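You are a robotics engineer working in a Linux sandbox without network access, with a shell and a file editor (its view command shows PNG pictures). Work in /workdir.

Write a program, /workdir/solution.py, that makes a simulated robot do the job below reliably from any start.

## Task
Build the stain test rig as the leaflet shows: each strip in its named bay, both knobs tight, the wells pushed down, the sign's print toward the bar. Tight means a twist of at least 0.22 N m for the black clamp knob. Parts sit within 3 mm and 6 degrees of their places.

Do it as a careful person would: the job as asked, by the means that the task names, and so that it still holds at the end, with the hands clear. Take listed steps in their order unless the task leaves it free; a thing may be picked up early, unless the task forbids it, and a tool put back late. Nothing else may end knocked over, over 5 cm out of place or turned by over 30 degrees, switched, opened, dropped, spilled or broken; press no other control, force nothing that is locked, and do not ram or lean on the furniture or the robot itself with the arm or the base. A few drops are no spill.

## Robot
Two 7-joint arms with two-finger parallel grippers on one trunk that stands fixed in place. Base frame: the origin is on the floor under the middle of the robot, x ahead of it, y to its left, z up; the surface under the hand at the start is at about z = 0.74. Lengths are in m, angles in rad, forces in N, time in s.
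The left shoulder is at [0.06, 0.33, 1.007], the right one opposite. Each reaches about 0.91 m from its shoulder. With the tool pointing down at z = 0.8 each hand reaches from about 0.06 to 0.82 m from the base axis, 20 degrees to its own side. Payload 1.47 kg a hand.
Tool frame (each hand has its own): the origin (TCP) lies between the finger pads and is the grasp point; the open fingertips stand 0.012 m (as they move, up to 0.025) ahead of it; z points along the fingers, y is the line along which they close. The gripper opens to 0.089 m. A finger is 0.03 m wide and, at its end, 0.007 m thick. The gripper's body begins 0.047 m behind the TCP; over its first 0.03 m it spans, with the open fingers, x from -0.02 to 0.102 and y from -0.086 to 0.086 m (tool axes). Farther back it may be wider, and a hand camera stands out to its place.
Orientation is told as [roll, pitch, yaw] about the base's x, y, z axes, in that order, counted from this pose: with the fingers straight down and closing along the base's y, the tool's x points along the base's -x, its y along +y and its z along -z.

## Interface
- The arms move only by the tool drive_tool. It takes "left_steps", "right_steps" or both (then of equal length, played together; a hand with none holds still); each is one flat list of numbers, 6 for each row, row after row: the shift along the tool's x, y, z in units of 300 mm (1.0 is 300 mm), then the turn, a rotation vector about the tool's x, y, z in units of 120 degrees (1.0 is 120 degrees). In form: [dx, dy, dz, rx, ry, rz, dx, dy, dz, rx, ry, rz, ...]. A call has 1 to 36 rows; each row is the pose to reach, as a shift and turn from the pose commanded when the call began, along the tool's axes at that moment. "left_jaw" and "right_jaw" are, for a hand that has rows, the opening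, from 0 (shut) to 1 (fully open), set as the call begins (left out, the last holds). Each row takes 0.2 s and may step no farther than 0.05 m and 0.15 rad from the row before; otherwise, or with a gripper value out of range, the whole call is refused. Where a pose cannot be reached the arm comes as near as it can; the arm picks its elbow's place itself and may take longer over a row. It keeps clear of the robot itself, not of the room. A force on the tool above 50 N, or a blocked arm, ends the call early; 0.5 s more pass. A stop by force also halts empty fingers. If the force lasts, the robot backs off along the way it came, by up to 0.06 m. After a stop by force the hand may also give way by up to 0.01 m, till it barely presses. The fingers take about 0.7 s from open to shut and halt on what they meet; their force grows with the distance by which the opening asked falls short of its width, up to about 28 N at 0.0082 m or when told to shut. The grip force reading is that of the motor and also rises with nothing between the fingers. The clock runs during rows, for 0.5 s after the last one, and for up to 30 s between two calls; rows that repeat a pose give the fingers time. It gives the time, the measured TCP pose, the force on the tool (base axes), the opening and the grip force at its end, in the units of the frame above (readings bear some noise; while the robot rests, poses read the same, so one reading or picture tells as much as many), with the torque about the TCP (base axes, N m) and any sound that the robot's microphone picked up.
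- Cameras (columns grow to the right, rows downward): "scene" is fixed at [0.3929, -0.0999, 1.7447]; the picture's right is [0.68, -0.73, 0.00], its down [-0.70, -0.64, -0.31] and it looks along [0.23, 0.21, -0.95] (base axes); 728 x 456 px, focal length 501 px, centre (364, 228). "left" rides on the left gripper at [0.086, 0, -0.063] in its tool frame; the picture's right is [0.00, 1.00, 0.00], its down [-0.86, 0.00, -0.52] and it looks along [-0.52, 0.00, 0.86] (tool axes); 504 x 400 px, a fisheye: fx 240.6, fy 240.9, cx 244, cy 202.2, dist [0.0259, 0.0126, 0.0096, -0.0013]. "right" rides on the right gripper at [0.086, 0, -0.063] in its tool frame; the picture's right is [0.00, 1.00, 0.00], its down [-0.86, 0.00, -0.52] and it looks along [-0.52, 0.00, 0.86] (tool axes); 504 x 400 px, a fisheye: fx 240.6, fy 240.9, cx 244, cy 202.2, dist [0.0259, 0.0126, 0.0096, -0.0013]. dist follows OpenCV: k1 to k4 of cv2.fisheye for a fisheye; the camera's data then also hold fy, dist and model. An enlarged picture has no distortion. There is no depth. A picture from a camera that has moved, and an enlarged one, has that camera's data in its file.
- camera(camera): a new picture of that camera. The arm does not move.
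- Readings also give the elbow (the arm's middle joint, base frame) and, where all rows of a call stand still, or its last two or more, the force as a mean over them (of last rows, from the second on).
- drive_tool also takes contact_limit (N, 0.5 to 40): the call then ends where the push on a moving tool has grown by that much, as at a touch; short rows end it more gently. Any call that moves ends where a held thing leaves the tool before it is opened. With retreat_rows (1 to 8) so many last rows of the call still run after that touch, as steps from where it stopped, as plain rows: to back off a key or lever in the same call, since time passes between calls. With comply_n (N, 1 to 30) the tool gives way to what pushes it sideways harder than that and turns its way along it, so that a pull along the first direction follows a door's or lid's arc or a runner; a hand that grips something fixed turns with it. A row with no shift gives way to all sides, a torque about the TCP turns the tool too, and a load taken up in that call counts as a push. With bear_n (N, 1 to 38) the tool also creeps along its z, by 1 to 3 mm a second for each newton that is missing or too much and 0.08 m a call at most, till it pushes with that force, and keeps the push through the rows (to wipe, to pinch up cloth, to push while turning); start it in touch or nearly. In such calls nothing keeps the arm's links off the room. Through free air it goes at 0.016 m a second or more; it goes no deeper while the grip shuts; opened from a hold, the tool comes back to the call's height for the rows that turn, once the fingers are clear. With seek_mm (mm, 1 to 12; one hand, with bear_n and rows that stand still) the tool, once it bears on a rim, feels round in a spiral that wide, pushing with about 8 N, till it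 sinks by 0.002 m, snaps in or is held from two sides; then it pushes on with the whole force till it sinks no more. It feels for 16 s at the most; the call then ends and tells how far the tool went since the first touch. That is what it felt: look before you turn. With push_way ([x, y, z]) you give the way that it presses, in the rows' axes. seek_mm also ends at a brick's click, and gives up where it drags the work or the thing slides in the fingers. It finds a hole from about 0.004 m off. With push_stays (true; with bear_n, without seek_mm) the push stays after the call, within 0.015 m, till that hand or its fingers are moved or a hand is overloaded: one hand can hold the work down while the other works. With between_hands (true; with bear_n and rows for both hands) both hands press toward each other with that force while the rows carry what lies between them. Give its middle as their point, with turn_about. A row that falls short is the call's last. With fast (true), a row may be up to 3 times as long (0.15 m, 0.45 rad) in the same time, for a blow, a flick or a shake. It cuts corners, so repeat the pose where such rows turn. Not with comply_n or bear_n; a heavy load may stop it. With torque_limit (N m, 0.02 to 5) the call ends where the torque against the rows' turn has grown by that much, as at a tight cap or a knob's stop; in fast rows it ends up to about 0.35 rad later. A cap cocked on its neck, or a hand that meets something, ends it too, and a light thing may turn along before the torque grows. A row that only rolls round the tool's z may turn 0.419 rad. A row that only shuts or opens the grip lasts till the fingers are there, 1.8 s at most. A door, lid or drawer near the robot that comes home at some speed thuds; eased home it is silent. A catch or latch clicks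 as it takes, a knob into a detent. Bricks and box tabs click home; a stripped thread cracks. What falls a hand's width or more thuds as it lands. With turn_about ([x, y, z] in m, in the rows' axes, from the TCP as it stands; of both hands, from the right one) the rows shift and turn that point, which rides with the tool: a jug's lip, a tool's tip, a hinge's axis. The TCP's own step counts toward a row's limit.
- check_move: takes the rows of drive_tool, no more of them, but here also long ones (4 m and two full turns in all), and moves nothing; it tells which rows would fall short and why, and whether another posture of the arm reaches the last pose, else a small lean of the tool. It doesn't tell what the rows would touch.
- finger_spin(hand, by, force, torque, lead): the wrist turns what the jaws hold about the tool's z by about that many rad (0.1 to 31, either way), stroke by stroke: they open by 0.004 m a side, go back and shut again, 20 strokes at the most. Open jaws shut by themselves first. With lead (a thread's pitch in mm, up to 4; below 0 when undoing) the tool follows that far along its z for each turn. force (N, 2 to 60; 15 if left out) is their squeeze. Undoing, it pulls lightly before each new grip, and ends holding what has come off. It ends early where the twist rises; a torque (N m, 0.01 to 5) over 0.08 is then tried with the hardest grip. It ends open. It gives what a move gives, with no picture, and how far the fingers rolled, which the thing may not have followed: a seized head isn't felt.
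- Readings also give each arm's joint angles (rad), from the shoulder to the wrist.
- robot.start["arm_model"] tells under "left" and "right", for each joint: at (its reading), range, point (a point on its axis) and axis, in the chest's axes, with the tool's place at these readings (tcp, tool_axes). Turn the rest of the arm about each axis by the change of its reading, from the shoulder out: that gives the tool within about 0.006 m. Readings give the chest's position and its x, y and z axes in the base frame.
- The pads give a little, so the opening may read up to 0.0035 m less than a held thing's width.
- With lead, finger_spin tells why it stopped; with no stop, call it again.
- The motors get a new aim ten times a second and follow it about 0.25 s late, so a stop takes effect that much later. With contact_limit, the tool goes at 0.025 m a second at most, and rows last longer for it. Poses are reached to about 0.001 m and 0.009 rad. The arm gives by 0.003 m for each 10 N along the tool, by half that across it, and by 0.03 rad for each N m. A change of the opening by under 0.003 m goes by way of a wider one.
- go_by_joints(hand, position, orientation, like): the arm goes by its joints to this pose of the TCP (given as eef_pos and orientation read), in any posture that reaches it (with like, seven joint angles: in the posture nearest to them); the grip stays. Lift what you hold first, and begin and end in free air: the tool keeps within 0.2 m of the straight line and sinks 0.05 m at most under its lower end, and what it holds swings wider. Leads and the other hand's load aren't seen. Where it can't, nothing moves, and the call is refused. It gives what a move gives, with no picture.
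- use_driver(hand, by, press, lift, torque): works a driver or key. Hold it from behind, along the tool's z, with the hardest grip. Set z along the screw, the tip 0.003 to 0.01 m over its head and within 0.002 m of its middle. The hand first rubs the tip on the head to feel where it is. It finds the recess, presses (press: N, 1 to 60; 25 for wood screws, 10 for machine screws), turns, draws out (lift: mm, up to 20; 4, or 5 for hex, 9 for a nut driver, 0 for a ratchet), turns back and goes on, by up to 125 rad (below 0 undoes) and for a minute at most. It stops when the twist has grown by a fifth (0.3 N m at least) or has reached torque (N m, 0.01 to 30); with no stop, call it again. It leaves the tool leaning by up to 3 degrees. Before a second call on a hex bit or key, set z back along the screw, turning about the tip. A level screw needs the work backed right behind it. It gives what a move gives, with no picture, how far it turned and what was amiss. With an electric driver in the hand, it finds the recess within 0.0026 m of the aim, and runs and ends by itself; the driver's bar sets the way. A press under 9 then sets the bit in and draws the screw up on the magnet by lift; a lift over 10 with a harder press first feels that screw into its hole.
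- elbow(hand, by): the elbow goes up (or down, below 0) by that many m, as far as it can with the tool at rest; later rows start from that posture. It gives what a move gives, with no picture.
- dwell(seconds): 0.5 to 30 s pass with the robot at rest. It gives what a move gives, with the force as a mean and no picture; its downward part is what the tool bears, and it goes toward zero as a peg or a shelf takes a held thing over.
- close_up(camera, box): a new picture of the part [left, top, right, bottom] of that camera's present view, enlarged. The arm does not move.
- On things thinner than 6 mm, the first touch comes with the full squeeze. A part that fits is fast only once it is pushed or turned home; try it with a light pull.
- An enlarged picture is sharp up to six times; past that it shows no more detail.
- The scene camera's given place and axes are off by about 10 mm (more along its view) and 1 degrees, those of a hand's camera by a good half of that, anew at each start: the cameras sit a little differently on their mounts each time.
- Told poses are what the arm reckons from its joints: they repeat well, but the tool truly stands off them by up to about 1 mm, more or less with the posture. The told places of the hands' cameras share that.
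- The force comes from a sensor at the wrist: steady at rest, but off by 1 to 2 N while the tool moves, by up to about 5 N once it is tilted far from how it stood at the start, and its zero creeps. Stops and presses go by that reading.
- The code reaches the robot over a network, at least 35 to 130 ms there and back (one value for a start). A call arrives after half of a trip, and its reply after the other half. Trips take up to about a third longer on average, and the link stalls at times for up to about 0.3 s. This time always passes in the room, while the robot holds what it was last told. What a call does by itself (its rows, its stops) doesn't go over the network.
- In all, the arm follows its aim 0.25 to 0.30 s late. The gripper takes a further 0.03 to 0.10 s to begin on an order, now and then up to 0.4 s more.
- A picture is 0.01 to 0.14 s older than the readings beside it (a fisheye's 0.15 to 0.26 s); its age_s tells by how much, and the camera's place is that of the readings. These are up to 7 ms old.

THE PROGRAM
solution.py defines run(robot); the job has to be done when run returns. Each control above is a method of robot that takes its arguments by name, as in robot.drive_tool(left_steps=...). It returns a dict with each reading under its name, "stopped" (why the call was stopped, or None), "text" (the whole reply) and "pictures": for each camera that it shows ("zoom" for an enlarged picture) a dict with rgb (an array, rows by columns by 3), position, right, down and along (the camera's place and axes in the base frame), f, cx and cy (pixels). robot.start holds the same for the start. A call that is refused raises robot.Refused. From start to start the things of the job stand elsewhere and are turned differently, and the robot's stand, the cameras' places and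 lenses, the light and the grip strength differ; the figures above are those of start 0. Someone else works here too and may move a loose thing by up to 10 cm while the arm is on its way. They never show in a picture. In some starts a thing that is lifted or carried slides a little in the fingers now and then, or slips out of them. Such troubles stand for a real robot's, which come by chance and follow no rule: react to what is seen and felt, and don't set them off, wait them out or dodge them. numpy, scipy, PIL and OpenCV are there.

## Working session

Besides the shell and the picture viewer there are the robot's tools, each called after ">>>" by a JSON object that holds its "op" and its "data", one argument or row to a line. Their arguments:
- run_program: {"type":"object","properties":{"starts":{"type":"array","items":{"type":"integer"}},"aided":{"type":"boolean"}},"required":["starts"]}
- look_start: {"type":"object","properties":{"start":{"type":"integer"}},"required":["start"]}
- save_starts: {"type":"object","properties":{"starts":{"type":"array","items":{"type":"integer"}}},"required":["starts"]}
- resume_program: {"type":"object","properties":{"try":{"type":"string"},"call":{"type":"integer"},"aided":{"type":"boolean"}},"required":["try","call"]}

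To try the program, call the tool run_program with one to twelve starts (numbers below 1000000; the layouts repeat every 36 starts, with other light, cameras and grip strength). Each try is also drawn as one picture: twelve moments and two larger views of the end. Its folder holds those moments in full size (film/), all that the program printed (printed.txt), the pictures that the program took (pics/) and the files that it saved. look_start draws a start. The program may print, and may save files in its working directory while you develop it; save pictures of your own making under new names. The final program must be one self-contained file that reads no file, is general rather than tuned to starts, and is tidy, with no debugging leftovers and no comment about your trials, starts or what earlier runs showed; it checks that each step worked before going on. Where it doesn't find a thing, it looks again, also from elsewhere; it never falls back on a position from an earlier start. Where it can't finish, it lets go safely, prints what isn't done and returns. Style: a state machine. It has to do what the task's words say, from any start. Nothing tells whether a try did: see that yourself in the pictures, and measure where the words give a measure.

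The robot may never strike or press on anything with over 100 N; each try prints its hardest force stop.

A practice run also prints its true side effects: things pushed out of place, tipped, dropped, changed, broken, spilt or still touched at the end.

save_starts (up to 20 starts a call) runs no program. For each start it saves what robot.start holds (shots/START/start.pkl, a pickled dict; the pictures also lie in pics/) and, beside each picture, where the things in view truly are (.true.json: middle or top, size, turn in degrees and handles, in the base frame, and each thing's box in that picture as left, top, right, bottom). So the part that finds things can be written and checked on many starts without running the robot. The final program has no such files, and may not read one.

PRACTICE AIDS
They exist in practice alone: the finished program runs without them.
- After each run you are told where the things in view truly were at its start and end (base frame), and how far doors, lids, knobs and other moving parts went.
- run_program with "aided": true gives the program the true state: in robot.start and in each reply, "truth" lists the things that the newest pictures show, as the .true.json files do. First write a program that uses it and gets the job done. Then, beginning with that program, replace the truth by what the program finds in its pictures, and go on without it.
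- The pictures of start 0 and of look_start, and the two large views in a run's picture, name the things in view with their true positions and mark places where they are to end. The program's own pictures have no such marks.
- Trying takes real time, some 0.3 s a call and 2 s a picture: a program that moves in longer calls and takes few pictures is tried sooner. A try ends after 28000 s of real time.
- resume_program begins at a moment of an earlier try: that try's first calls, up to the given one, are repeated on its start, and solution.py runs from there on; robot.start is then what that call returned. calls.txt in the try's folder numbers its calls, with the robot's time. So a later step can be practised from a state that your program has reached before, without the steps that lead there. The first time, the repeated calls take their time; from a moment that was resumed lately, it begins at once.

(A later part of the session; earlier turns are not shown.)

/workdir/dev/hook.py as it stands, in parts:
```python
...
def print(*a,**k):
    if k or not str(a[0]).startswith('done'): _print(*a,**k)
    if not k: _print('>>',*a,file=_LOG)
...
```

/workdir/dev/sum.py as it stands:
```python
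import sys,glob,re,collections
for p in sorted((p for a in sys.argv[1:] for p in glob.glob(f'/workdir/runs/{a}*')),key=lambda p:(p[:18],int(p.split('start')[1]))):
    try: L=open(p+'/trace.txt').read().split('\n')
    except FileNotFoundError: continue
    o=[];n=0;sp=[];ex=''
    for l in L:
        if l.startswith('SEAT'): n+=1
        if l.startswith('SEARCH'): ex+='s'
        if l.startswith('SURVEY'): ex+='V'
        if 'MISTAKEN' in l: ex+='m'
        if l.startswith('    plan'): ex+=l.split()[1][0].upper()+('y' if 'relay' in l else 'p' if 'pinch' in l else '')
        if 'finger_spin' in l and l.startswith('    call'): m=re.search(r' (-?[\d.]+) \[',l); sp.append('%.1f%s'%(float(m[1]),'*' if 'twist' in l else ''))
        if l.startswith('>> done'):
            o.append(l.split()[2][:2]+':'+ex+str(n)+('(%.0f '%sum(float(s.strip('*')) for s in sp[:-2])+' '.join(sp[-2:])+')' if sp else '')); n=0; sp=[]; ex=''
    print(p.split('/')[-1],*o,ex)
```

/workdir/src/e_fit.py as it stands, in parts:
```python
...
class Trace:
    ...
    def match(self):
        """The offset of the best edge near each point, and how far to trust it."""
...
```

>>> {"op": "run_program", "data": {
  "starts": [23,24,25,26,27,28,29,30,31,32,33,34]
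}}

```text
start 23: the program ran to its end; ended at 953 s after 364 calls; force stops 0; side effects: none; picture: runs/023_start23/film.png
truly, at the start (base frame, m): test rig base middle [0.459, -0.101, 0.773], turned -42.0 degrees; plastic test strip middle [0.517, 0.14, 0.752], turned 93.0 degrees; pine test strip middle [0.431, 0.466, 0.752], turned -102.0 degrees; composite test strip middle [0.528, 0.26, 0.752], turned -17.0 degrees; red clamp bar middle [0.704, -0.026, 0.757], turned -81.0 degrees; white stain well middle [0.811, -0.211, 0.758], turned 113.0 degrees; white stain well middle [0.688, -0.361, 0.758], turned -92.0 degrees; white stain well middle [0.736, -0.295, 0.758], turned -111.0 degrees; yellow test sign middle [0.651, 0.314, 0.782], turned -72.0 degrees; black clamp knob middle [0.579, -0.309, 0.751], turned -101.0 degrees; black clamp knob middle [0.476, -0.331, 0.751], turned -12.0 degrees; pine card stand middle [0.65, 0.314, 0.752], turned -72.0 degrees; east letter tile middle [0.543, -0.48, 0.75], turned -170.0 degrees
truly, at the end (base frame, m): test rig base middle [0.458, -0.101, 0.773], turned -42.0 degrees; plastic test strip middle [0.399, -0.054, 0.767], turned -43.0 degrees; pine test strip middle [0.455, -0.105, 0.767], turned -43.0 degrees; composite test strip middle [0.512, -0.156, 0.767], turned 138.0 degrees; red clamp bar middle [0.456, -0.105, 0.785], turned 138.0 degrees; white stain well middle [0.511, -0.156, 0.798], turned 115.0 degrees; white stain well middle [0.456, -0.105, 0.798], turned -69.0 degrees; white stain well middle [0.4, -0.054, 0.798], turned -69.0 degrees; yellow test sign middle [0.505, -0.051, 0.785], turned -42.0 degrees; black clamp knob middle [0.558, -0.2, 0.801], turned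 -146.0 degrees; black clamp knob middle [0.352, -0.011, 0.801], turned -89.0 degrees; east letter tile middle [0.543, -0.48, 0.75], turned -170.0 degrees; orange compass point middle [0.551, -0.56, 0.75], turned 86.0 degrees; cream compass point middle [0.556, -0.639, 0.75], turned -82.0 degrees; pine card stand middle [0.651, 0.314, 0.752], turned -72.0 degrees; south letter tile middle [0.633, -0.48, 0.75], turned 5.0 degrees
well down on the pine strip, grasp: the fingers closed to 0 mm
The rig is built.

start 24: the program ran to its end; ended at 959 s after 423 calls; force stops 0; side effects: none; picture: runs/023_start24/film.png
truly, at the start (base frame, m): test rig base middle [0.498, -0.111, 0.773], turned 91.0 degrees; plastic test strip middle [0.487, 0.152, 0.752], turned 34.0 degrees; pine test strip middle [0.482, 0.396, 0.752], turned -12.0 degrees; composite test strip middle [0.795, 0.276, 0.752], turned -65.0 degrees; red clamp bar middle [0.74, -0.051, 0.757], turned -85.0 degrees; white stain well middle [0.657, -0.405, 0.758], turned 127.0 degrees; white stain well middle [0.626, -0.138, 0.758], turned 169.0 degrees; white stain well middle [0.424, -0.332, 0.758], turned -36.0 degrees; yellow test sign middle [0.633, 0.216, 0.782], turned -96.0 degrees; black clamp knob middle [0.585, -0.374, 0.751], turned 166.0 degrees; black clamp knob middle [0.68, -0.268, 0.751], turned -81.0 degrees; pine card stand middle [0.632, 0.216, 0.752], turned -96.0 degrees
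truly, at the end (base frame, m): test rig base middle [0.497, -0.111, 0.773], turned 91.0 degrees; plastic test strip middle [0.504, -0.186, 0.767], turned 92.0 degrees; pine test strip middle [0.502, -0.11, 0.767], turned 91.0 degrees; composite test strip middle [0.5, -0.035, 0.767], turned -89.0 degrees; red clamp bar middle [0.502, -0.111, 0.785], turned 92.0 degrees; white stain well middle [0.5, -0.035, 0.798], turned 171.0 degrees; white stain well middle [0.505, -0.187, 0.798], turned 174.0 degrees; white stain well middle [0.503, -0.111, 0.798], turned 23.0 degrees; yellow test sign middle [0.429, -0.113, 0.785], turned 91.0 degrees; black clamp knob middle [0.505, -0.251, 0.801], turned 134.0 degrees; black clamp knob middle [0.499, 0.029, 0.801], turned -74.0 degrees; east letter tile middle [0.543, -0.58, 0.75], turned -170.0 degrees; orange compass point middle [0.551, -0.66, 0.75], turned 86.0 degrees; pine card stand middle [0.633, 0.217, 0.752], turned -96.0 degrees; south letter tile middle [0.633, -0.58, 0.75], turned 5.0 degrees; cream compass point middle [0.556, -0.739, 0.75], turned -82.0 degrees
pine strip in its bay, carry: stopped (left hand): the held thing left the tool; the commanded pose is now the measured one
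composite strip in its bay, grasp: the fingers met something on their way down
clamp bar on the studs, check: the clamp bar does not sit as it should
The rig is built.

start 25: the program ran to its end; ended at 1209 s after 627 calls; force stops 0; side effects: rig card is still touched; picture: runs/023_start25/film.png
truly, at the start (base frame, m): test rig base middle [0.523, -0.023, 0.773], turned 126.0 degrees; plastic test strip middle [0.442, 0.222, 0.752], turned -101.0 degrees; pine test strip middle [0.555, 0.502, 0.752], turned 8.0 degrees; composite test strip middle [0.478, 0.319, 0.752], turned 172.0 degrees; red clamp bar middle [0.745, -0.073, 0.757], turned -86.0 degrees; white stain well middle [0.703, -0.265, 0.758], turned 177.0 degrees; white stain well middle [0.454, -0.254, 0.758], turned 78.0 degrees; white stain well middle [0.625, -0.263, 0.758], turned -9.0 degrees; yellow test sign middle [0.665, 0.29, 0.782], turned -73.0 degrees; black clamp knob middle [0.8, -0.363, 0.751], turned -114.0 degrees; black clamp knob middle [0.703, -0.375, 0.751], turned -81.0 degrees; pine card stand middle [0.664, 0.289, 0.752], turned -73.0 degrees; pine bar rest middle [0.745, -0.073, 0.746], turned -86.0 degrees; east letter tile middle [0.543, -0.48, 0.75], turned -170.0 degrees
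truly, at the end (base frame, m): test rig base middle [0.523, -0.023, 0.773], turned 126.0 degrees; plastic test strip middle [0.572, -0.082, 0.767], turned -54.0 degrees; pine test strip middle [0.527, -0.021, 0.767], turned 126.0 degrees; composite test strip middle [0.483, 0.041, 0.767], turned 126.0 degrees; red clamp bar middle [0.527, -0.019, 0.785], turned -54.0 degrees; white stain well middle [0.483, 0.043, 0.798], turned -156.0 degrees; white stain well middle [0.482, -0.06, 0.784], turned 81.0 degrees; white stain well middle [0.572, -0.08, 0.798], turned 29.0 degrees; yellow test sign middle [0.326, 0.316, 1.0], turned -165.0 degrees; black clamp knob middle [0.445, 0.093, 0.801], turned -97.0 degrees; black clamp knob middle [0.61, -0.133, 0.801], turned -69.0 degrees; east letter tile middle [0.543, -0.48, 0.75], turned -170.0 degrees; orange compass point middle [0.55, -0.56, 0.75], turned 86.0 degrees; cream compass point middle [0.556, -0.64, 0.75], turned -82.0 degrees; south letter tile middle [0.633, -0.48, 0.75], turned 5.0 degrees; pine card stand middle [0.664, 0.29, 0.752], turned -73.0 degrees
ng moved
sign in its slot, print toward the bar, set_down: go_by_joints was refused: it found no way there; nothing moved
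sign in its slot, print toward the bar, recover: go_by_joints was refused: it found no way there; nothing moved
sign in its slot, print toward the bar, recover: go_by_joints was refused: it found no way there; nothing moved
sign in its slot, print toward the bar, recover: go_by_joints was refused: it found no way there; nothing moved
sign in its slot, print toward the bar, recover: go_by_joints was refused: it found no way there; nothing moved
sign in its slot, print toward the bar, recover: go_by_joints was refused: it found no way there; nothing moved
sign in its slot, print toward the bar, recover: go_by_joints was refused: it found no way there; nothing moved
sign in its slot, print toward the bar, recover: go_by_joints was refused: it found no way there; nothing moved
sign in its slot, print toward the bar, recover: go_by_joints was refused: it found no way there; nothing moved
sign in its slot, print toward the bar, recover: go_by_joints was refused: it found no way there; nothing moved
sign in its slot, print toward the bar, recover: go_by_joints was refused: it found no way there; nothing moved
sign in its slot, print toward the bar, recover: go_by_joints was refused: it found no way there; nothing moved
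sign in its slot, print toward the bar, recover: go_by_joints was refused: it found no way there; nothing moved
sign in its slot, print toward the bar, recover: go_by_joints was refused: it found no way there; nothing moved
sign in its slot, print toward the bar, recover: go_by_joints was refused: it found no way there; nothing moved
sign in its slot, print toward the bar, recover: go_by_joints was refused: it found no way there; nothing moved
sign in its slot, print toward the bar, recover: go_by_joints was refused: it found no way there; nothing moved
sign in its slot, print toward the bar, recover: go_by_joints was refused: it found no way there; nothing moved
sign in its slot, print toward the bar, recover: go_by_joints was refused: it found no way there; nothing moved
sign in its slot, print toward the bar, recover: go_by_joints was refused: it found no way there; nothing moved
sign in its slot, print toward the bar, recover: go_by_joints was refused: it found no way there; nothing moved
while clearing the hands: go_by_joints was refused: it found no way there; nothing moved
Not done: sign in its slot, print toward the bar

start 26: the program ran to its end; ended at 1124 s after 478 calls; force stops 0; side effects: none; picture: runs/023_start26/film.png
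truly, at the start (base frame, m): test rig base middle [0.605, -0.106, 0.773], turned -92.0 degrees; plastic test strip middle [0.448, -0.051, 0.752], turned -140.0 degrees; pine test strip middle [0.647, 0.337, 0.752], turned 172.0 degrees; composite test strip middle [0.665, 0.142, 0.752], turned -173.0 degrees; red clamp bar middle [0.745, -0.151, 0.757], turned -91.0 degrees; white stain well middle [0.799, -0.433, 0.758], turned 28.0 degrees; white stain well middle [0.602, -0.31, 0.758], turned 20.0 degrees; white stain well middle [0.463, -0.375, 0.758], turned -40.0 degrees; yellow test sign middle [0.591, 0.196, 0.782], turned -89.0 degrees; black clamp knob middle [0.407, -0.194, 0.751], turned 106.0 degrees; black clamp knob middle [0.67, -0.369, 0.751], turned -33.0 degrees; pine card stand middle [0.59, 0.196, 0.752], turned -89.0 degrees; pine bar rest middle [0.745, -0.151, 0.746], turned -91.0 degrees
truly, at the end (base frame, m): test rig base middle [0.605, -0.107, 0.773], turned -92.0 degrees; plastic test strip middle [0.602, -0.03, 0.767], turned -92.0 degrees; pine test strip middle [0.599, -0.106, 0.767], turned 88.0 degrees; composite test strip middle [0.596, -0.182, 0.767], turned 87.0 degrees; red clamp bar middle [0.6, -0.107, 0.785], turned -92.0 degrees; white stain well middle [0.597, -0.183, 0.798], turned 69.0 degrees; white stain well middle [0.603, -0.03, 0.798], turned -19.0 degrees; white stain well middle [0.601, -0.107, 0.798], turned 45.0 degrees; yellow test sign middle [0.673, -0.11, 0.785], turned -93.0 degrees; black clamp knob middle [0.606, 0.033, 0.801], turned -45.0 degrees; black clamp knob middle [0.594, -0.246, 0.801], turned -47.0 degrees; east letter tile middle [0.543, -0.58, 0.75], turned -170.0 degrees; pine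 card stand middle [0.59, 0.196, 0.752], turned -89.0 degrees; orange compass point middle [0.551, -0.66, 0.75], turned 86.0 degrees; south letter tile middle [0.633, -0.58, 0.75], turned 5.0 degrees; cream compass point middle [0.556, -0.739, 0.75], turned -82.0 degrees
composite strip in its bay, seat: the composite strip has slid so far that the hand has no room
clamp bar on the studs, check: the clamp bar does not sit as it should
sign in its slot, print toward the bar, seat: the sign has slid so far that the hand has no room
The rig is built.

start 27: the program ran to its end; ended at 1567 s after 748 calls; force stops 0; side effects: none; picture: runs/023_start27/film.png
truly, at the start (base frame, m): test rig base middle [0.6, -0.081, 0.773], turned -89.0 degrees; plastic test strip middle [0.556, 0.196, 0.752], turned 87.0 degrees; pine test strip middle [0.556, 0.393, 0.752], turned -137.0 degrees; composite test strip middle [0.353, 0.192, 0.752], turned -112.0 degrees; red clamp bar middle [0.737, -0.035, 0.757], turned -86.0 degrees; white stain well middle [0.399, -0.255, 0.758], turned -103.0 degrees; white stain well middle [0.451, -0.129, 0.758], turned -113.0 degrees; white stain well middle [0.596, -0.445, 0.758], turned 133.0 degrees; yellow test sign middle [0.711, 0.207, 0.782], turned -65.0 degrees; black clamp knob middle [0.51, -0.384, 0.751], turned 77.0 degrees; black clamp knob middle [0.585, -0.345, 0.751], turned 27.0 degrees; pine card stand middle [0.71, 0.206, 0.752], turned -65.0 degrees; pine bar rest middle [0.737, -0.035, 0.746], turned -86.0 degrees
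truly, at the end (base frame, m): test rig base middle [0.6, -0.081, 0.773], turned -89.0 degrees; plastic test strip middle [0.595, -0.005, 0.767], turned 90.0 degrees; pine test strip middle [0.595, -0.08, 0.767], turned -89.0 degrees; composite test strip middle [0.595, -0.157, 0.767], turned -89.0 degrees; red clamp bar middle [0.595, -0.082, 0.785], turned 91.0 degrees; white stain well middle [0.596, -0.081, 0.798], turned -120.0 degrees; white stain well middle [0.595, -0.006, 0.798], turned 164.0 degrees; white stain well middle [0.597, -0.157, 0.798], turned 168.0 degrees; yellow test sign middle [0.668, -0.081, 0.785], turned -89.0 degrees; black clamp knob middle [0.596, -0.221, 0.801], turned -18.0 degrees; black clamp knob middle [0.594, 0.059, 0.801], turned 16.0 degrees; east letter tile middle [0.543, -0.53, 0.75], turned -170.0 degrees; orange compass point middle [0.551, -0.61, 0.75], turned 86.0 degrees; cream compass point middle [0.556, -0.689, 0.75], turned -82.0 degrees; south letter tile middle [0.633, -0.53, 0.75], turned 5.0 degrees
clamp bar on the studs, check: the clamp bar does not sit as it should
knob 1 tight, grasp: the fingers closed to 0 mm
sign in its slot, print toward the bar, seat: the sign has slid so far that the hand has no room
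sign in its slot, print toward the bar, set_down: stopped (left hand): the held thing left the tool; the commanded pose is now the measured one
The rig is built.

start 28: the program ran to its end; ended at 911 s after 368 calls; force stops 0; side effects: none; picture: runs/023_start28/film.png
truly, at the start (base frame, m): test rig base middle [0.512, -0.005, 0.773], turned 170.0 degrees; plastic test strip middle [0.529, 0.171, 0.752], turned 139.0 degrees; pine test strip middle [0.535, 0.335, 0.752], turned 82.0 degrees; composite test strip middle [0.643, 0.437, 0.752], turned 89.0 degrees; red clamp bar middle [0.736, -0.011, 0.757], turned -89.0 degrees; white stain well middle [0.581, -0.253, 0.758], turned 147.0 degrees; white stain well middle [0.549, -0.161, 0.758], turned 74.0 degrees; white stain well middle [0.744, -0.259, 0.758], turned -124.0 degrees; yellow test sign middle [0.7, 0.22, 0.782], turned -86.0 degrees; black clamp knob middle [0.654, -0.281, 0.751], turned -163.0 degrees; black clamp knob middle [0.435, -0.338, 0.751], turned 104.0 degrees; pine card stand middle [0.699, 0.22, 0.752], turned -86.0 degrees; pine bar rest middle [0.736, -0.011, 0.746], turned -89.0 degrees; east letter tile middle [0.543, -0.48, 0.75], turned -170.0 degrees
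truly, at the end (base frame, m): test rig base middle [0.512, -0.006, 0.773], turned 170.0 degrees; plastic test strip middle [0.588, -0.014, 0.767], turned -10.0 degrees; pine test strip middle [0.513, -0.001, 0.767], turned -10.0 degrees; composite test strip middle [0.438, 0.013, 0.767], turned -10.0 degrees; red clamp bar middle [0.513, -0.001, 0.785], turned 170.0 degrees; white stain well middle [0.514, -0.001, 0.798], turned 165.0 degrees; white stain well middle [0.589, -0.014, 0.798], turned 47.0 degrees; white stain well middle [0.439, 0.012, 0.798], turned -128.0 degrees; yellow test sign middle [0.501, -0.071, 0.785], turned 170.0 degrees; black clamp knob middle [0.65, -0.025, 0.801], turned -177.0 degrees; black clamp knob middle [0.375, 0.023, 0.801], turned -176.0 degrees; east letter tile middle [0.543, -0.48, 0.75], turned -170.0 degrees; orange compass point middle [0.551, -0.56, 0.75], turned 86.0 degrees; cream compass point middle [0.556, -0.639, 0.75], turned -82.0 degrees; south letter tile middle [0.633, -0.48, 0.75], turned 5.0 degrees
clamp bar on the studs, check: the clamp bar does not sit as it should
The rig is built.

start 29: the program ran to its end; ended at 837 s after 333 calls; force stops 0; side effects: none; picture: runs/023_start29/film.png
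truly, at the start (base frame, m): test rig base middle [0.602, 0.01, 0.773], turned -90.0 degrees; plastic test strip middle [0.614, 0.244, 0.752], turned -101.0 degrees; pine test strip middle [0.667, 0.443, 0.752], turned -61.0 degrees; composite test strip middle [0.505, 0.424, 0.752], turned 78.0 degrees; red clamp bar middle [0.737, 0.02, 0.757], turned -91.0 degrees; white stain well middle [0.657, -0.389, 0.758], turned -110.0 degrees; white stain well middle [0.543, -0.202, 0.758], turned -72.0 degrees; white stain well middle [0.445, 0.002, 0.758], turned 12.0 degrees; yellow test sign middle [0.725, 0.301, 0.782], turned -67.0 degrees; black clamp knob middle [0.438, -0.149, 0.751], turned 164.0 degrees; black clamp knob middle [0.368, -0.273, 0.751], turned 119.0 degrees; pine card stand middle [0.724, 0.301, 0.752], turned -67.0 degrees
truly, at the end (base frame, m): test rig base middle [0.602, 0.01, 0.773], turned -90.0 degrees; plastic test strip middle [0.598, 0.087, 0.767], turned -90.0 degrees; pine test strip middle [0.597, 0.011, 0.767], turned -90.0 degrees; composite test strip middle [0.597, -0.066, 0.767], turned 90.0 degrees; red clamp bar middle [0.598, 0.01, 0.785], turned -90.0 degrees; white stain well middle [0.598, -0.066, 0.798], turned -60.0 degrees; white stain well middle [0.598, 0.009, 0.798], turned -95.0 degrees; white stain well middle [0.598, 0.086, 0.798], turned -54.0 degrees; yellow test sign middle [0.67, 0.01, 0.785], turned -90.0 degrees; black clamp knob middle [0.597, 0.15, 0.801], turned 167.0 degrees; black clamp knob middle [0.597, -0.13, 0.801], turned 106.0 degrees; east letter tile middle [0.543, -0.48, 0.75], turned -170.0 degrees; orange compass point middle [0.55, -0.56, 0.75], turned 86.0 degrees; cream compass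 point middle [0.556, -0.64, 0.75], turned -82.0 degrees; south letter tile middle [0.633, -0.48, 0.75], turned 5.0 degrees
The rig is built.

start 30: the program ran to its end; ended at 855 s after 338 calls; force stops 0; side effects: none; picture: runs/023_start30/film.png
truly, at the start (base frame, m): test rig base middle [0.605, 0.007, 0.773], turned -91.0 degrees; plastic test strip middle [0.793, 0.395, 0.752], turned 124.0 degrees; pine test strip middle [0.545, 0.319, 0.752], turned 174.0 degrees; composite test strip middle [0.38, 0.178, 0.752], turned 125.0 degrees; red clamp bar middle [0.753, -0.003, 0.757], turned -89.0 degrees; white stain well middle [0.607, -0.311, 0.758], turned -149.0 degrees; white stain well middle [0.742, -0.219, 0.758], turned 69.0 degrees; white stain well middle [0.451, 0.016, 0.758], turned 159.0 degrees; yellow test sign middle [0.75, 0.261, 0.782], turned -103.0 degrees; black clamp knob middle [0.562, -0.215, 0.751], turned 119.0 degrees; black clamp knob middle [0.389, -0.236, 0.751], turned 8.0 degrees; east letter tile middle [0.543, -0.48, 0.75], turned -170.0 degrees; pine card stand middle [0.748, 0.261, 0.752], turned -103.0 degrees
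truly, at the end (base frame, m): test rig base middle [0.604, 0.006, 0.773], turned -91.0 degrees; plastic test strip middle [0.6, 0.083, 0.767], turned 89.0 degrees; pine test strip middle [0.599, 0.007, 0.767], turned 89.0 degrees; composite test strip middle [0.599, -0.07, 0.767], turned 89.0 degrees; red clamp bar middle [0.6, 0.006, 0.785], turned -91.0 degrees; white stain well middle [0.599, -0.069, 0.798], turned -122.0 degrees; white stain well middle [0.601, 0.006, 0.798], turned 99.0 degrees; white stain well middle [0.602, 0.082, 0.798], turned 132.0 degrees; yellow test sign middle [0.673, 0.005, 0.785], turned -91.0 degrees; black clamp knob middle [0.601, 0.147, 0.801], turned 105.0 degrees; black clamp knob middle [0.597, -0.133, 0.801], turned 12.0 degrees; east letter tile middle [0.543, -0.48, 0.75], turned -170.0 degrees; orange compass point middle [0.551, -0.56, 0.75], turned 86.0 degrees; cream compass point middle [0.556, -0.639, 0.75], turned -82.0 degrees; south letter tile middle [0.633, -0.48, 0.75], turned 5.0 degrees
The rig is built.

start 31: the program ran to its end; ended at 1194 s after 544 calls; force stops 0; side effects: none; picture: runs/023_start31/film.png
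truly, at the start (base frame, m): test rig base middle [0.435, 0.018, 0.773], turned -126.0 degrees; plastic test strip middle [0.561, 0.304, 0.752], turned -64.0 degrees; pine test strip middle [0.463, 0.422, 0.752], turned 167.0 degrees; composite test strip middle [0.712, 0.418, 0.752], turned -92.0 degrees; red clamp bar middle [0.728, 0.007, 0.757], turned -88.0 degrees; white stain well middle [0.525, -0.319, 0.758], turned -154.0 degrees; white stain well middle [0.399, -0.341, 0.758], turned -152.0 degrees; white stain well middle [0.815, -0.21, 0.758], turned 5.0 degrees; yellow test sign middle [0.71, 0.278, 0.782], turned -100.0 degrees; black clamp knob middle [0.655, -0.291, 0.751], turned -99.0 degrees; black clamp knob middle [0.667, -0.409, 0.751], turned 13.0 degrees; east letter tile middle [0.543, -0.48, 0.75], turned -170.0 degrees; south letter tile middle [0.633, -0.48, 0.75], turned 5.0 degrees; pine bar rest middle [0.728, 0.007, 0.746], turned -88.0 degrees; pine card stand middle [0.709, 0.278, 0.752], turned -100.0 degrees; orange compass point middle [0.55, -0.56, 0.75], turned 86.0 degrees
truly, at the end (base frame, m): test rig base middle [0.435, 0.018, 0.773], turned -126.0 degrees; plastic test strip middle [0.475, 0.083, 0.767], turned -126.0 degrees; pine test strip middle [0.43, 0.021, 0.767], turned 54.0 degrees; composite test strip middle [0.386, -0.04, 0.767], turned -126.0 degrees; red clamp bar middle [0.431, 0.021, 0.785], turned 54.0 degrees; white stain well middle [0.477, 0.082, 0.798], turned -108.0 degrees; white stain well middle [0.432, 0.02, 0.798], turned -140.0 degrees; white stain well middle [0.387, -0.041, 0.798], turned 38.0 degrees; yellow test sign middle [0.49, -0.022, 0.785], turned -126.0 degrees; black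 clamp knob middle [0.513, 0.134, 0.801], turned -79.0 degrees; black clamp knob middle [0.348, -0.093, 0.801], turned 39.0 degrees; east letter tile middle [0.543, -0.48, 0.75], turned -170.0 degrees; orange compass point middle [0.55, -0.56, 0.75], turned 86.0 degrees; cream compass point middle [0.556, -0.64, 0.75], turned -82.0 degrees; south letter tile middle [0.633, -0.48, 0.75], turned 5.0 degrees
plastic strip in its bay, carry: stopped in row 6 (left hand): the held thing left the tool; the commanded pose is now the measured one
pine strip in its bay, grasp: stopped in row 9 (left hand): the held thing left the tool; the commanded pose is now the measured one
sign in its slot, print toward the bar, carry: stopped (left hand): the held thing left the tool; the commanded pose is now the measured one
The rig is built.

start 32: the program ran to its end; ended at 941 s after 387 calls; force stops 0; side effects: none; picture: runs/023_start32/film.png
truly, at the start (base frame, m): test rig base middle [0.594, -0.108, 0.773], turned -90.0 degrees; plastic test strip middle [0.618, 0.156, 0.752], turned 128.0 degrees; pine test strip middle [0.668, 0.302, 0.752], turned -10.0 degrees; composite test strip middle [0.482, 0.215, 0.752], turned -139.0 degrees; red clamp bar middle [0.746, -0.186, 0.757], turned -96.0 degrees; white stain well middle [0.654, -0.355, 0.758], turned -12.0 degrees; white stain well middle [0.622, -0.486, 0.758], turned -135.0 degrees; white stain well middle [0.606, -0.416, 0.758], turned -113.0 degrees; yellow test sign middle [0.724, 0.177, 0.782], turned -81.0 degrees; black clamp knob middle [0.542, -0.517, 0.751], turned -82.0 degrees; black clamp knob middle [0.446, -0.145, 0.751], turned 89.0 degrees; pine bar rest middle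 [0.746, -0.186, 0.746], turned -96.0 degrees; south letter tile middle [0.633, -0.58, 0.75], turned 5.0 degrees; east letter tile middle [0.543, -0.58, 0.75], turned -170.0 degrees; leaflet middle [0.923, -0.094, 0.873], turned -89.0 degrees; orange compass point middle [0.551, -0.66, 0.75], turned 86.0 degrees
truly, at the end (base frame, m): test rig base middle [0.593, -0.109, 0.773], turned -90.0 degrees; plastic test strip middle [0.59, -0.033, 0.767], turned 89.0 degrees; pine test strip middle [0.588, -0.108, 0.767], turned -91.0 degrees; composite test strip middle [0.587, -0.185, 0.767], turned -90.0 degrees; red clamp bar middle [0.589, -0.11, 0.785], turned -90.0 degrees; white stain well middle [0.59, -0.034, 0.798], turned 35.0 degrees; white stain well middle [0.589, -0.186, 0.798], turned -100.0 degrees; white stain well middle [0.589, -0.109, 0.798], turned -92.0 degrees; yellow test sign middle [0.662, -0.11, 0.785], turned -90.0 degrees; black clamp knob middle [0.588, -0.249, 0.801], turned -45.0 degrees; black clamp knob middle [0.589, 0.031, 0.801], turned -12.0 degrees; east letter tile middle [0.543, -0.58, 0.75], turned -170.0 degrees; orange compass point middle [0.551, -0.66, 0.75], turned 86.0 degrees; south letter tile middle [0.633, -0.58, 0.75], turned 5.0 degrees; cream compass point middle [0.556, -0.739, 0.75], turned -82.0 degrees
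clamp bar on the studs, check: the clamp bar does not sit as it should
The rig is built.

start 33: the program ran to its end; ended at 846 s after 333 calls; force stops 0; side effects: none; picture: runs/023_start33/film.png
truly, at the start (base frame, m): test rig base middle [0.472, 0.029, 0.773], turned -22.0 degrees; plastic test strip middle [0.577, 0.261, 0.752], turned -97.0 degrees; pine test strip middle [0.46, 0.45, 0.752], turned 169.0 degrees; composite test strip middle [0.463, 0.269, 0.752], turned -68.0 degrees; red clamp bar middle [0.729, -0.009, 0.757], turned -97.0 degrees; white stain well middle [0.603, -0.307, 0.758], turned 111.0 degrees; white stain well middle [0.475, -0.332, 0.758], turned -167.0 degrees; white stain well middle [0.628, -0.145, 0.758], turned 79.0 degrees; yellow test sign middle [0.717, 0.325, 0.782], turned -75.0 degrees; black clamp knob middle [0.524, -0.263, 0.751], turned -93.0 degrees; black clamp knob middle [0.643, -0.203, 0.751], turned 93.0 degrees; east letter tile middle [0.543, -0.48, 0.75], turned -170.0 degrees; pine bar rest middle [0.729, -0.009, 0.746], turned -97.0 degrees
truly, at the end (base frame, m): test rig base middle [0.472, 0.028, 0.773], turned -22.0 degrees; plastic test strip middle [0.4, 0.052, 0.767], turned 158.0 degrees; pine test strip middle [0.47, 0.024, 0.767], turned -22.0 degrees; composite test strip middle [0.541, -0.005, 0.767], turned 158.0 degrees; red clamp bar middle [0.47, 0.024, 0.785], turned 158.0 degrees; white stain well middle [0.541, -0.004, 0.798], turned 168.0 degrees; white stain well middle [0.471, 0.024, 0.798], turned -37.0 degrees; white stain well middle [0.4, 0.052, 0.798], turned 112.0 degrees; yellow test sign middle [0.498, 0.092, 0.785], turned -22.0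 degrees; black clamp knob middle [0.34, 0.076, 0.801], turned -71.0 degrees; black clamp knob middle [0.6, -0.029, 0.801], turned 142.0 degrees; east letter tile middle [0.543, -0.48, 0.75], turned -170.0 degrees; orange compass point middle [0.551, -0.56, 0.75], turned 86.0 degrees; cream compass point middle [0.556, -0.639, 0.75], turned -82.0 degrees; south letter tile middle [0.633, -0.48, 0.75], turned 5.0 degrees
The rig is built.

start 34: the program ran to its end; ended at 938 s after 392 calls; force stops 0; side effects: none; picture: runs/023_start34/film.png
truly, at the start (base frame, m): test rig base middle [0.605, -0.113, 0.773], turned -88.0 degrees; plastic test strip middle [0.409, -0.123, 0.752], turned -173.0 degrees; pine test strip middle [0.623, 0.337, 0.752], turned -90.0 degrees; composite test strip middle [0.365, 0.135, 0.752], turned -134.0 degrees; red clamp bar middle [0.746, -0.078, 0.757], turned -92.0 degrees; white stain well middle [0.626, -0.381, 0.758], turned 69.0 degrees; white stain well middle [0.479, -0.278, 0.758], turned 156.0 degrees; white stain well middle [0.772, -0.438, 0.758], turned -27.0 degrees; yellow test sign middle [0.688, 0.21, 0.782], turned -108.0 degrees; black clamp knob middle [0.397, -0.22, 0.751], turned 64.0 degrees; black clamp knob middle [0.502, -0.522, 0.751], turned -164.0 degrees; pine card stand middle [0.687, 0.21, 0.752], turned -108.0 degrees; pine bar rest middle [0.746, -0.078, 0.746], turned -92.0 degrees
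truly, at the end (base frame, m): test rig base middle [0.604, -0.113, 0.773], turned -88.0 degrees; plastic test strip middle [0.596, -0.038, 0.767], turned -89.0 degrees; pine test strip middle [0.599, -0.113, 0.767], turned -88.0 degrees; composite test strip middle [0.602, -0.19, 0.767], turned -88.0 degrees; red clamp bar middle [0.599, -0.114, 0.785], turned -88.0 degrees; white stain well middle [0.6, -0.114, 0.798], turned 95.0 degrees; white stain well middle [0.597, -0.038, 0.798], turned 180.0 degrees; white stain well middle [0.602, -0.19, 0.798], turned -6.0 degrees; yellow test sign middle [0.672, -0.112, 0.785], turned -88.0 degrees; black clamp knob middle [0.594, 0.026, 0.801], turned -73.0 degrees; black clamp knob middle [0.603, -0.254, 0.801], turned -163.0 degrees; east letter tile middle [0.543, -0.58, 0.75], turned -170.0 degrees; orange compass point middle [0.551, -0.66, 0.75], turned 86.0 degrees; south letter tile middle [0.633, -0.58, 0.75], turned 5.0 degrees; cream compass point middle [0.556, -0.739, 0.75], turned -82.0 degrees
clamp bar on the studs, check: the clamp bar does not sit as it should
knob 1 tight, grasp: the fingers closed to 0 mm
The rig is built.
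```

```bash
cd /workdir; python dev/sum.py 023; n=$(grep -n "done: well down on the plastic" runs/023_start25/trace.txt | cut -d: -f1); tail -n +$n runs/023_start25/trace.txt | grep -v "refit_rig\|line_up\|pin_down\|recover: go_by\|^RECOVER" | cut -c1-190 | awk '!(/measure_hold/ && (++k%3))' | head -90
```

```text
023_start23 pl:VL1 pi:L1 co:L1 cl:R1 kn:R1(38 0.0* 0.0*) kn:R1(38 0.0* 0.0*) we:R1 we:RssR1 we:R1 si:L1 
023_start24 pl:VL1 pi:LssL1 co:LssL1 cl:Rss1 kn:R1(38 0.0* 0.0*) kn:R1(38 0.0* 0.0*) we:R1 we:R1 we:R1 si:L1 
023_start25 pl:VL1 pi:L1 co:Lss1 cl:Rss1 kn:RssR1(38 0.0* 0.0*) kn:R1(38 0.0* 0.0*) we:R1 we:Rss1 we:RssR2 LssLyssLy
023_start26 pl:VL1 pi:L1 co:LssR2 cl:Rss1 kn:R1(38 0.0* 0.0*) kn:R1(38 0.0* 0.0*) we:R1 we:R1 we:R1 si:LLssR2 
023_start27 pl:VL1 pi:L1 co:L1 cl:Rss1 kn:RssR1(38 0.0* 0.0*) kn:R1(38 0.0* 0.0*) we:R1 we:R1 we:R1 si:LssLyssLyssLyssLyssLyssLyssLyssR2 
023_start28 pl:VL1 pi:L1 co:L1 cl:Lss1 kn:R1(38 0.0* 0.0*) kn:R1(38 0.0* 0.0*) we:R1 we:R1 we:R1 si:L1 
023_start29 pl:VL1 pi:L1 co:L1 cl:L1 kn:L1(38 0.0* 0.0*) kn:R1(38 0.0* 0.0*) we:R1 we:R1 we:R1 si:L1 
023_start30 pl:VL1 pi:L1 co:L1 cl:L1 kn:R1(38 0.0* 0.0*) kn:R1(38 0.0* 0.0*) we:R1 we:R1 we:R1 si:L1 
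023_start31 pl:VLssL1 pi:LssL1 co:L1 cl:L1 kn:R1(38 0.0* 0.0*) kn:R1(38 0.0* 0.0*) we:R1 we:R1 we:R1 si:LssLyssRyssL1 
023_start32 pl:VL1 pi:L1 co:L1 cl:Rss1 kn:R1(37 0.0* 0.0*) kn:R1(38 0.0* 0.0*) we:R1 we:R1 we:R1 si:L1 
023_start33 pl:VL1 pi:L1 co:L1 cl:R1 kn:R1(38 0.0* 0.0*) kn:R1(38 0.0* 0.0*) we:R1 we:R1 we:R1 si:L1 
023_start34 pl:VL1 pi:L1 co:R1 cl:Rss1 kn:RssR1(38 0.0* 0.0*) kn:R1(38 0.0* 0.0*) we:R1 we:R1 we:R1 si:L1 
>> done: well down on the plastic strip
CHOOSE call 319 view 91 right [ 0.5705 -0.0795  0.8865] 0.0376
    plan right  slants 0 0 open 46 cost 0.00 [ 0.454 -0.253  0.759]179/0 [ 0.527 -0.019  0.798]-53/0 cpu 0.3
APPROACH call 319 view 91 right [ 0.5705 -0.0795  0.8865] 0.0376
    fit approach well v [91] sup 0.94 seen 0.87 [-0.3 -0.1 -0.3] [ 0.1  0.3 -3.6]
GRASP call 323 view 92 right [ 0.4539 -0.2531  0.858 ] 0.0455
CARRY call 327 view 92 right [ 0.4539 -0.2526  0.8186] 0.0295
    fit measure_hold well v [92] sup 0.97 seen 0.66 [-0.1 -0.8 -1. ] [-0.7 -0.1 -0. ]
SEAT call 332 view 94 right [ 0.5267 -0.0192  0.8763] 0.0295
    fit measure_hold well v [94] sup 0.97 seen 0.67 [ 0.3 -0.2 -0.1] [-0.   0.1 -0. ]
    call 338 drive_tool t 851.7 stopped in row 10 (right hand): the force on the tool changed by as mu   [0.5276, -0.0175, 0.8227] [-0.3, 0.1, 0.5] 0.0295
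    call 339 drive_tool t 853.8 stopped in row 7 (right hand): the force on the tool changed by as muc   [0.5276, -0.0175, 0.8226] [-0.7, -0.4, 0.8] 0.0295
CHECK call 341 view 96 right [ 0.5283 -0.018   0.8923] 0.0376
    fit seated well v [96] sup 0.98 seen 0.67 [ 0.8 -2.   1.4] [ 0.2 -0.1 -0.3]
>> well down on the pine strip, check: the well does not sit as it should
SEARCH call 343 view 98 right [ 0.5283 -0.018   0.8923] 0.0376
    fallen 0.93[ 0.527 -0.018  0.797]126/1 0.90[ 0.527 -0.018  0.797]128/1 0.89[ 0.527 -0.018  0.797]-159/1
SEARCH call 353 view 101 right [ 0.5276 -0.019   0.9302] 0.0887
EXAMINE call 353 view 101 right [ 0.5276 -0.019   0.9302] 0.0887
    -> [ 0.527 -0.018  0.798]128/0 sure
CHOOSE call 365 view 107 right [ 0.5275 -0.0175  0.8858] 0.0887
>> done: well down on the pine strip
CHOOSE call 365 view 107 right [ 0.5275 -0.0175  0.8858] 0.0887
    plan right  slants 0 0 open 46 cost 0.05 [ 0.704 -0.263  0.759]110/0 [0.483 0.042 0.798]126/0 cpu 0.6
APPROACH call 365 view 107 right [ 0.5275 -0.0175  0.8858] 0.0887
    fit approach well v [107] sup 0.96 seen 0.87 [-0.9  0.  -0.6] [ 0.1  0.  -2.4]
GRASP call 369 view 108 right [ 0.704  -0.2633  0.8577] 0.0461
CARRY call 373 view 108 right [ 0.7039 -0.2639  0.8187] 0.0295
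    fit measure_hold well v [108] sup 0.99 seen 0.67 [ 0.   0.9 -0.9] [ 0.5 -0.1  0. ]
SEAT call 378 view 110 right [0.4824 0.0421 0.8761] 0.0295
    fit measure_hold well v [110] sup 1.00 seen 0.67 [-0.5  0.1 -0.1] [ 0. -0.  0.]
    call 384 drive_tool t 917.4 stopped in row 6 (right hand): the force on the tool changed by as muc   [0.4831, 0.0437, 0.8308] [-0.7, -0.2, -0.1] 0.0295
    call 385 drive_tool t 920.2 stopped in row 2 (right hand): it sank and bears again, or is held fro   [0.4826, 0.0434, 0.8225] [-0.6, -0.7, 0.6] 0.0292
    call 386 drive_tool t 922.3 stopped in row 7 (right hand): the force on the tool changed by as muc   [0.4831, 0.0439, 0.8225] [-0.2, -0.4, 0.4] 0.0292
CHECK call 388 view 112 right [0.4831 0.044  0.8925] 0.0376
    fit seated well v [112] sup 0.98 seen 0.68 [ 1.1 -2.   1. ] [ 0.  -0.2 -7.9]
>> well down on the composite strip, check: the well does not sit as it should
SEARCH call 390 view 114 right [0.4831 0.044  0.8925] 0.0376
    fallen 0.86[0.483 0.044 0.798]-60/0 0.83[0.482 0.044 0.797]125/1 0.82[0.482 0.044 0.797]125/1
SEARCH call 400 view 117 right [0.483  0.0426 0.9301] 0.0887
EXAMINE call 400 view 117 right [0.483  0.0426 0.9301] 0.0887
    -> [0.482 0.044 0.797]-63/1 sure
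CHOOSE call 412 view 123 right [0.4826 0.0434 0.8867] 0.0887
    plan right  slants 1 1 open 46 cost 0.03 [0.482 0.044 0.797]-63/1 [0.483 0.042 0.798]-53/0 cpu 2.3
APPROACH call 412 view 123 right [0.4826 0.0434 0.8867] 0.0887
    fit approach well v [123] sup 0.98 seen 0.68 [0.2 0.5 0.6] [ 0.1 -0.4  1.7]
GRASP call 416 view 124 right [0.483  0.0435 0.8963] 0.0455
CARRY call 420 view 124 right [0.4826 0.0442 0.8585] 0.0292
    fit measure_hold well v [124] sup 0.95 seen 0.65 [-0.1 -1.4 -0.7] [-0.7 -0.1 -0. ]
SEAT call 425 view 126 right [0.4826 0.042  0.8763] 0.0292
    fit measure_hold well v [126] sup 1.00 seen 0.65 [0.  0.2 0.3] [ 0.2 -0.1 -0. ]
    call 431 drive_tool t 985.0 stopped in row 7 (right hand): the force on the tool changed by as muc   [0.483, 0.0439, 0.8302] [-0.2, -0.4, 0.5] 0.0292
    call 432 drive_tool t 987.9 stopped in row 2 (right hand): it sank and bears again, or is held fro   [0.4826, 0.043, 0.8222] [-0.4, -0.8, 1.3] 0.0292
    call 433 drive_tool t 990.0 stopped in row 7 (right hand): the force on the tool changed by as muc   [0.4831, 0.0435, 0.8222] [-0.4, -0.2, 0.8] 0.0292
CHECK call 435 view 128 right [0.4832 0.0439 0.8918] 0.0373
    fit seated well v [128] sup 0.98 seen 0.68 [ 0.9 -1.8  0.8] [ 0.1 -0.2  0.6]
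>> done: well down on the composite strip
CHOOSE call 437 view 130 right [0.4832 0.0439 0.8918] 0.0373
    plan left  slants 0 0 open 19 cost 0.21 [0.665 0.29  0.784]-73/0 [ 0.469 -0.062  0.785]126/0 cpu 0.1
APPROACH call 437 view 130 right [0.4832 0.0439 0.8918] 0.0373
    fit approach sign v [130] sup 1.00 seen 0.64 [-0.2 -0.6 -2.2] [-2.  -0.3  0.2]
GRASP call 442 view 131 left [0.665  0.2905 0.8838] 0.0887
CARRY call 449 view 131 left [0.6659 0.2908 0.842 ] 0.0029
    fit measure_hold sign v [131] sup 0.49 seen 0.77 [ 4.7  1.3 -4.5] [-0.6  6.8  0.1]
SEAT call 454 view 133 left [ 0.4688 -0.0625  0.8886] 0.0032
    call 456 drive_tool t 1028.0 stopped in row 5 (left hand): the force on the tool changed by as much   [0.473, -0.0665, 0.878] [0.5, 0.0, -0.1] 0.0029
>> sign in its slot, print toward the bar, seat: the sign met something above its place
    call 460 drive_tool t 1036.6 stopped in row 18 (left hand): the held thing left the tool; the comma HEARD thud  [0.395, -0.1113, 0.9037] [0.7, -0.1, -0.2] 0.0
>> sign in its slot, print toward the bar, recover: stopped in row 18 (left hand): the held thing left the tool; the commanded pose is now the measured one
SEARCH call 461 view 133 left [ 0.395  -0.1114  0.9049] 0.0079
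    fallen 0.94[ 0.362 -0.111  0.74 ]139/89 0.94[ 0.362 -0.111  0.741]139/86 0.93[ 0.362 -0.111  0.74 ]139/89
SEARCH call 473 view 136 right [ 0.3903 -0.107   0.9298] 0.0884
EXAMINE call 473 view 136 right [ 0.3903 -0.107   0.9298] 0.0884
    -> [ 0.362 -0.111  0.742]139/90 sure
CHOOSE call 485 view 142 right [ 0.3622 -0.1106  0.8467] 0.0884
    plan left relay slants 8 82 open 89 cost 5.39 [ 0.362 -0.111  0.742]139/90 [ 0.405 -0.125  0.77 ]-59/0 cpu 0.4
APPROACH call 485 view 142 right [ 0.3622 -0.1106  0.8467] 0.0884
    fit approach sign v [142] sup 1.00 seen 1.00 [-1.1  0.3  0.8] [-0.6  0.3 -0.3]
GRASP call 491 view 143 left [ 0.362  -0.1104  0.859 ] 0.0887
    call 496 drive_tool t 1097.9 stopped in row 9 (left hand): the force on the tool changed by as much   [0.352, -0.125, 0.7538] [0.4, 0.4, 0.7] 0.0887
SET_DOWN call 499 view 143 left [ 0.3518 -0.1244  0.7924] 0.0799
    fit measure_hold sign v [143] sup 1.00 seen 0.74 [ 0.2  0.1 -1.3] [ 0.  0. -0.]
>> sign in its slot, print toward the bar, set_down: go_by_joints was refused: it found no way there; nothing moved
    call 509 drive_tool t 1121.2 stopped in row 12 (left hand): the force on the tool changed by as muc   [0.4188, -0.138, 0.7573] [0.5, -0.3, 0.8] 0.0799
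SEARCH call 511 view 144 left [ 0.4185 -0.1372  0.8277] 0.0877
    fallen 0.99[ 0.405 -0.125  0.74 ]-133/91 0.99[ 0.405 -0.125  0.74 ]-133/89 0.99[ 0.405 -0.125  0.74 ]-133/89
SEARCH call 523 view 147 right [ 0.4057 -0.1259  0.9299] 0.0884
EXAMINE call 523 view 147 right [ 0.4057 -0.1259  0.9299] 0.0884
    -> [ 0.405 -0.125  0.742]-133/89 sure
CHOOSE call 535 view 153 right [ 0.4047 -0.1249  0.8465] 0.0884
```

```bash
cd /workdir && grep -h "off aim" runs/023*/trace.txt | awk '{print $3}' | sort | uniq -c; grep  "off aim" runs/023*/trace.txt | grep -v jaws | cut -c10-100 | head -40
```

```text
      4 glide
     30 jaws
      3 rise
      5 seek
     28 touch
start23/trace.txt:    off aim glide 207 [-1.6 -2.7 -0.3]
start23/trace.txt:    off aim glide 208 [-1.5 -2.1 -0.4]
start23/trace.txt:    off aim glide 210 [ 0.1 -0.7 -2.7]
start23/trace.txt:    off aim glide 211 [-1.1 -0.2 -2.4]
start23/trace.txt:    off aim touch 237 [0.5 0.3 4.9]
start23/trace.txt:    off aim seek 316 [-1.7  0.9 -7.7]
start25/trace.txt:    off aim touch 315 [0.5 0.7 4.8]
start26/trace.txt:    off aim seek 302 [ 0.2  0.8 -8.7]
start26/trace.txt:    off aim touch 303 [0.  0.1 4.8]
start26/trace.txt:    off aim rise 305 [-3.1  0.8 -5.6]
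start26/trace.txt:    off aim touch 341 [0.4 0.3 5. ]
start26/trace.txt:    off aim touch 368 [0.8 0.4 4.9]
start26/trace.txt:    off aim touch 460 [0.6 0.4 4.6]
start27/trace.txt:    off aim touch 291 [0.1 0.2 4.9]
start27/trace.txt:    off aim touch 315 [0.7 0.6 5. ]
start27/trace.txt:    off aim touch 729 [0.4 0.4 4.6]
start28/trace.txt:    off aim touch 260 [1.2 0.6 5.1]
start28/trace.txt:    off aim touch 338 [ 0.5 -0.7  4.6]
start29/trace.txt:    off aim touch 236 [0.  0.4 4.9]
start29/trace.txt:    off aim touch 261 [0.9 0.5 5. ]
start29/trace.txt:    off aim touch 286 [0.2 0.2 5. ]
start29/trace.txt:    off aim touch 315 [ 0.8 -0.2  4.7]
start30/trace.txt:    off aim touch 241 [0.1 0.  5. ]
start30/trace.txt:    off aim touch 266 [0.9 0.7 4.9]
start30/trace.txt:    off aim touch 291 [0.2 0.2 4.9]
start30/trace.txt:    off aim touch 320 [ 0.4 -0.   4.8]
start31/trace.txt:    off aim seek 203 [ 0.6  0.3 -2.6]
start31/trace.txt:    off aim rise 205 [ 2.4 -1.3 -1.5]
start31/trace.txt:    off aim touch 302 [-0.1  0.4  4.9]
start32/trace.txt:    off aim seek 224 [-2.1 -0.3 -8.5]
start32/trace.txt:    off aim rise 226 [-0.2  0.5 -6.8]
start32/trace.txt:    off aim touch 262 [0.1 0.2 5. ]
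start32/trace.txt:    off aim touch 338 [ 0.4 -0.1  4.8]
start32/trace.txt:    off aim touch 368 [ 0.9 -0.5  4.9]
start33/trace.txt:    off aim touch 285 [1.  0.5 5.2]
start33/trace.txt:    off aim seek 314 [ -0.2   1.6 -10.3]
start34/trace.txt:    off aim touch 293 [0.2 0.1 5. ]
start34/trace.txt:    off aim touch 318 [0.9 0.2 5.4]
start34/trace.txt:    off aim touch 343 [ 0.3 -0.1  4.9]
start34/trace.txt:    off aim touch 373 [0.5 0.2 4.6]
```

```bash
cd /workdir && sed -n '204,214p' runs/023_start23/calls.txt | cut -c1-200; grep -n "call 20[0-9]\|call 21[0-9]" runs/023_start23/trace.txt | cut -c1-200; sed -n '301,306p' runs/023_start26/calls.txt | cut -c1-300; grep "call 30[0-9]" runs/023_start26/trace.txt | cut -c1-200
python - <<'E'
import re,glob,numpy as np
for p in sorted(glob.glob('/workdir/runs/02[23]_start*/trace.txt')):
    G={}
    for l in open(p):
        m=re.match(r'\s+fit measure_hold (.*?) v \[(\d+)\] sup ([\d.]+) seen ([\d.]+) \[(.*?)\] \[(.*?)\]',l)
        if m: G.setdefault(m[2],[]).append((float(m[3]),m[1],np.array(m[5].split(),float),np.array(m[6].split(),float)))
    for v,o in G.items():
        b=max(o,key=lambda x:x[0])
        if b[0]<.7 or np.abs(b[2]).max()>3.5 or np.abs(b[3]).max()>3.5: print(p[-21:-10],v,*b)
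E
```

```text
204 492.0 s drive_tool
205 493.0 s drive_tool
206 556.7 s finger_spin
207 557.7 s drive_tool
208 558.5 s drive_tool
209 619.5 s finger_spin
210 622.5 s drive_tool
211 624.0 s drive_tool
212 692.3 s finger_spin
213 704.2 s finger_spin
214 716.3 s finger_spin
127:TIGHTEN call 200 view 54 right [ 0.5599 -0.2001  0.8989] 0.0429
128:    call 206 finger_spin t 556.7 None  10.507 [0.5582, -0.2011, 0.8251] [0.1, 0.2, 0.1] 0.0521
131:    call 209 finger_spin t 619.5 None  14.992 [0.5589, -0.2007, 0.8218] [0.0, 0.0, -0.2] 0.0536
134:    call 212 finger_spin t 692.3 the twist at the wrist rose to the torque asked for  12.619 [0.5587, -0.2008, 0.8175] [-0.3, 0.2, -0.6] 0.0528
135:    call 213 finger_spin t 704.2 the twist at the wrist rose to the torque asked for  0.0 [0.5585, -0.2008, 0.8176] [-0.1, 0.5, 0.0] 0.0517
136:    call 214 finger_spin t 716.3 the twist at the wrist rose to the torque asked for  0.017 [0.5582, -0.2006, 0.8176] [0.0, 0.6, -0.5] 0.0517
137:CHECK call 215 view 54 right [ 0.5582 -0.2012  0.888 ] 0.0517
142:CHOOSE call 217 view 56 right [ 0.5582 -0.2012  0.888 ] 0.0517
144:APPROACH call 217 view 56 right [ 0.5582 -0.2012  0.888 ] 0.0517
301 829.6 s drive_tool
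302 847.5 s drive_tool
303 849.6 s drive_tool
304 851.5 s drive_tool
305 853.6 s drive_tool
306 853.8 s close_up
    call 301 drive_tool t 829.6 stopped in row 7 (right hand): the force on the tool changed by as muc   [0.6031, -0.03, 0.8305] [-1.3, 0.3, -0.2] 0.0297
CHECK call 305 view 82 right [ 0.6008 -0.0281  0.8812] 0.0373
CHOOSE call 307 view 84 right [ 0.6008 -0.0281  0.8812] 0.0373
EXAMINE call 307 view 84 right [ 0.6008 -0.0281  0.8812] 0.0373
022_start11 162 0.88 knob [ 0.3 -9.7 -2.1] [2.1 0.1 0. ]
022_start11 244 0.73 well [-0.6 -1.1 -1.1] [4.7 0.  0. ]
022_start11 246 0.68 well [ 0.1 -1.5 -2.6] [-2.2  0.1  0. ]
022_start13 106 0.89 knob [-0.7  4.4 -1.8] [-1.  -0.2  0. ]
022_start16 25 0.69 plastic strip [-0.4  1.3  1.7] [ 0.7 -0.3 -0.2]
022_start16 69 0.62 clamp bar [-0.6 -0.8 -0.4] [-0.   0.3  0.1]
022_start16 71 0.64 clamp bar [-0.3 -0.5  0.1] [ 0.  -0.1  0.1]
022_start16 76 0.68 knob [-0.7 -0.6 -0.5] [ 0.4  0.1 -0. ]
022_start19 191 0.0 sign [0. 0. 0.] [0. 0. 0.]
022_start22 15 0.84 plastic strip [ 1.4 -1.1 -5.3] [-0.5  0.4 -0.2]
022_start22 22 0.93 pine strip [-1.3  0.4 -7.9] [ 0.4 -0.1  0.3]
023_start24 15 0.83 plastic strip [ 0.1  0.5 -4.7] [ 2.   0.1 -0.2]
023_start25 131 0.49 sign [ 5.4  1.2 -2.7] [-0.7  1.3  0.1]
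023_start27 22 0.64 pine strip [-1.4  0.5 -3.7] [-1.3 -0.   0. ]
023_start31 114 1.0 sign [ 0.6 -3.8 -1.7] [-7.1 -0.1 -0.2]
023_start34 22 0.81 pine strip [-1.3  0.4 -4.6] [-0.2  0.2 -0.1]
```

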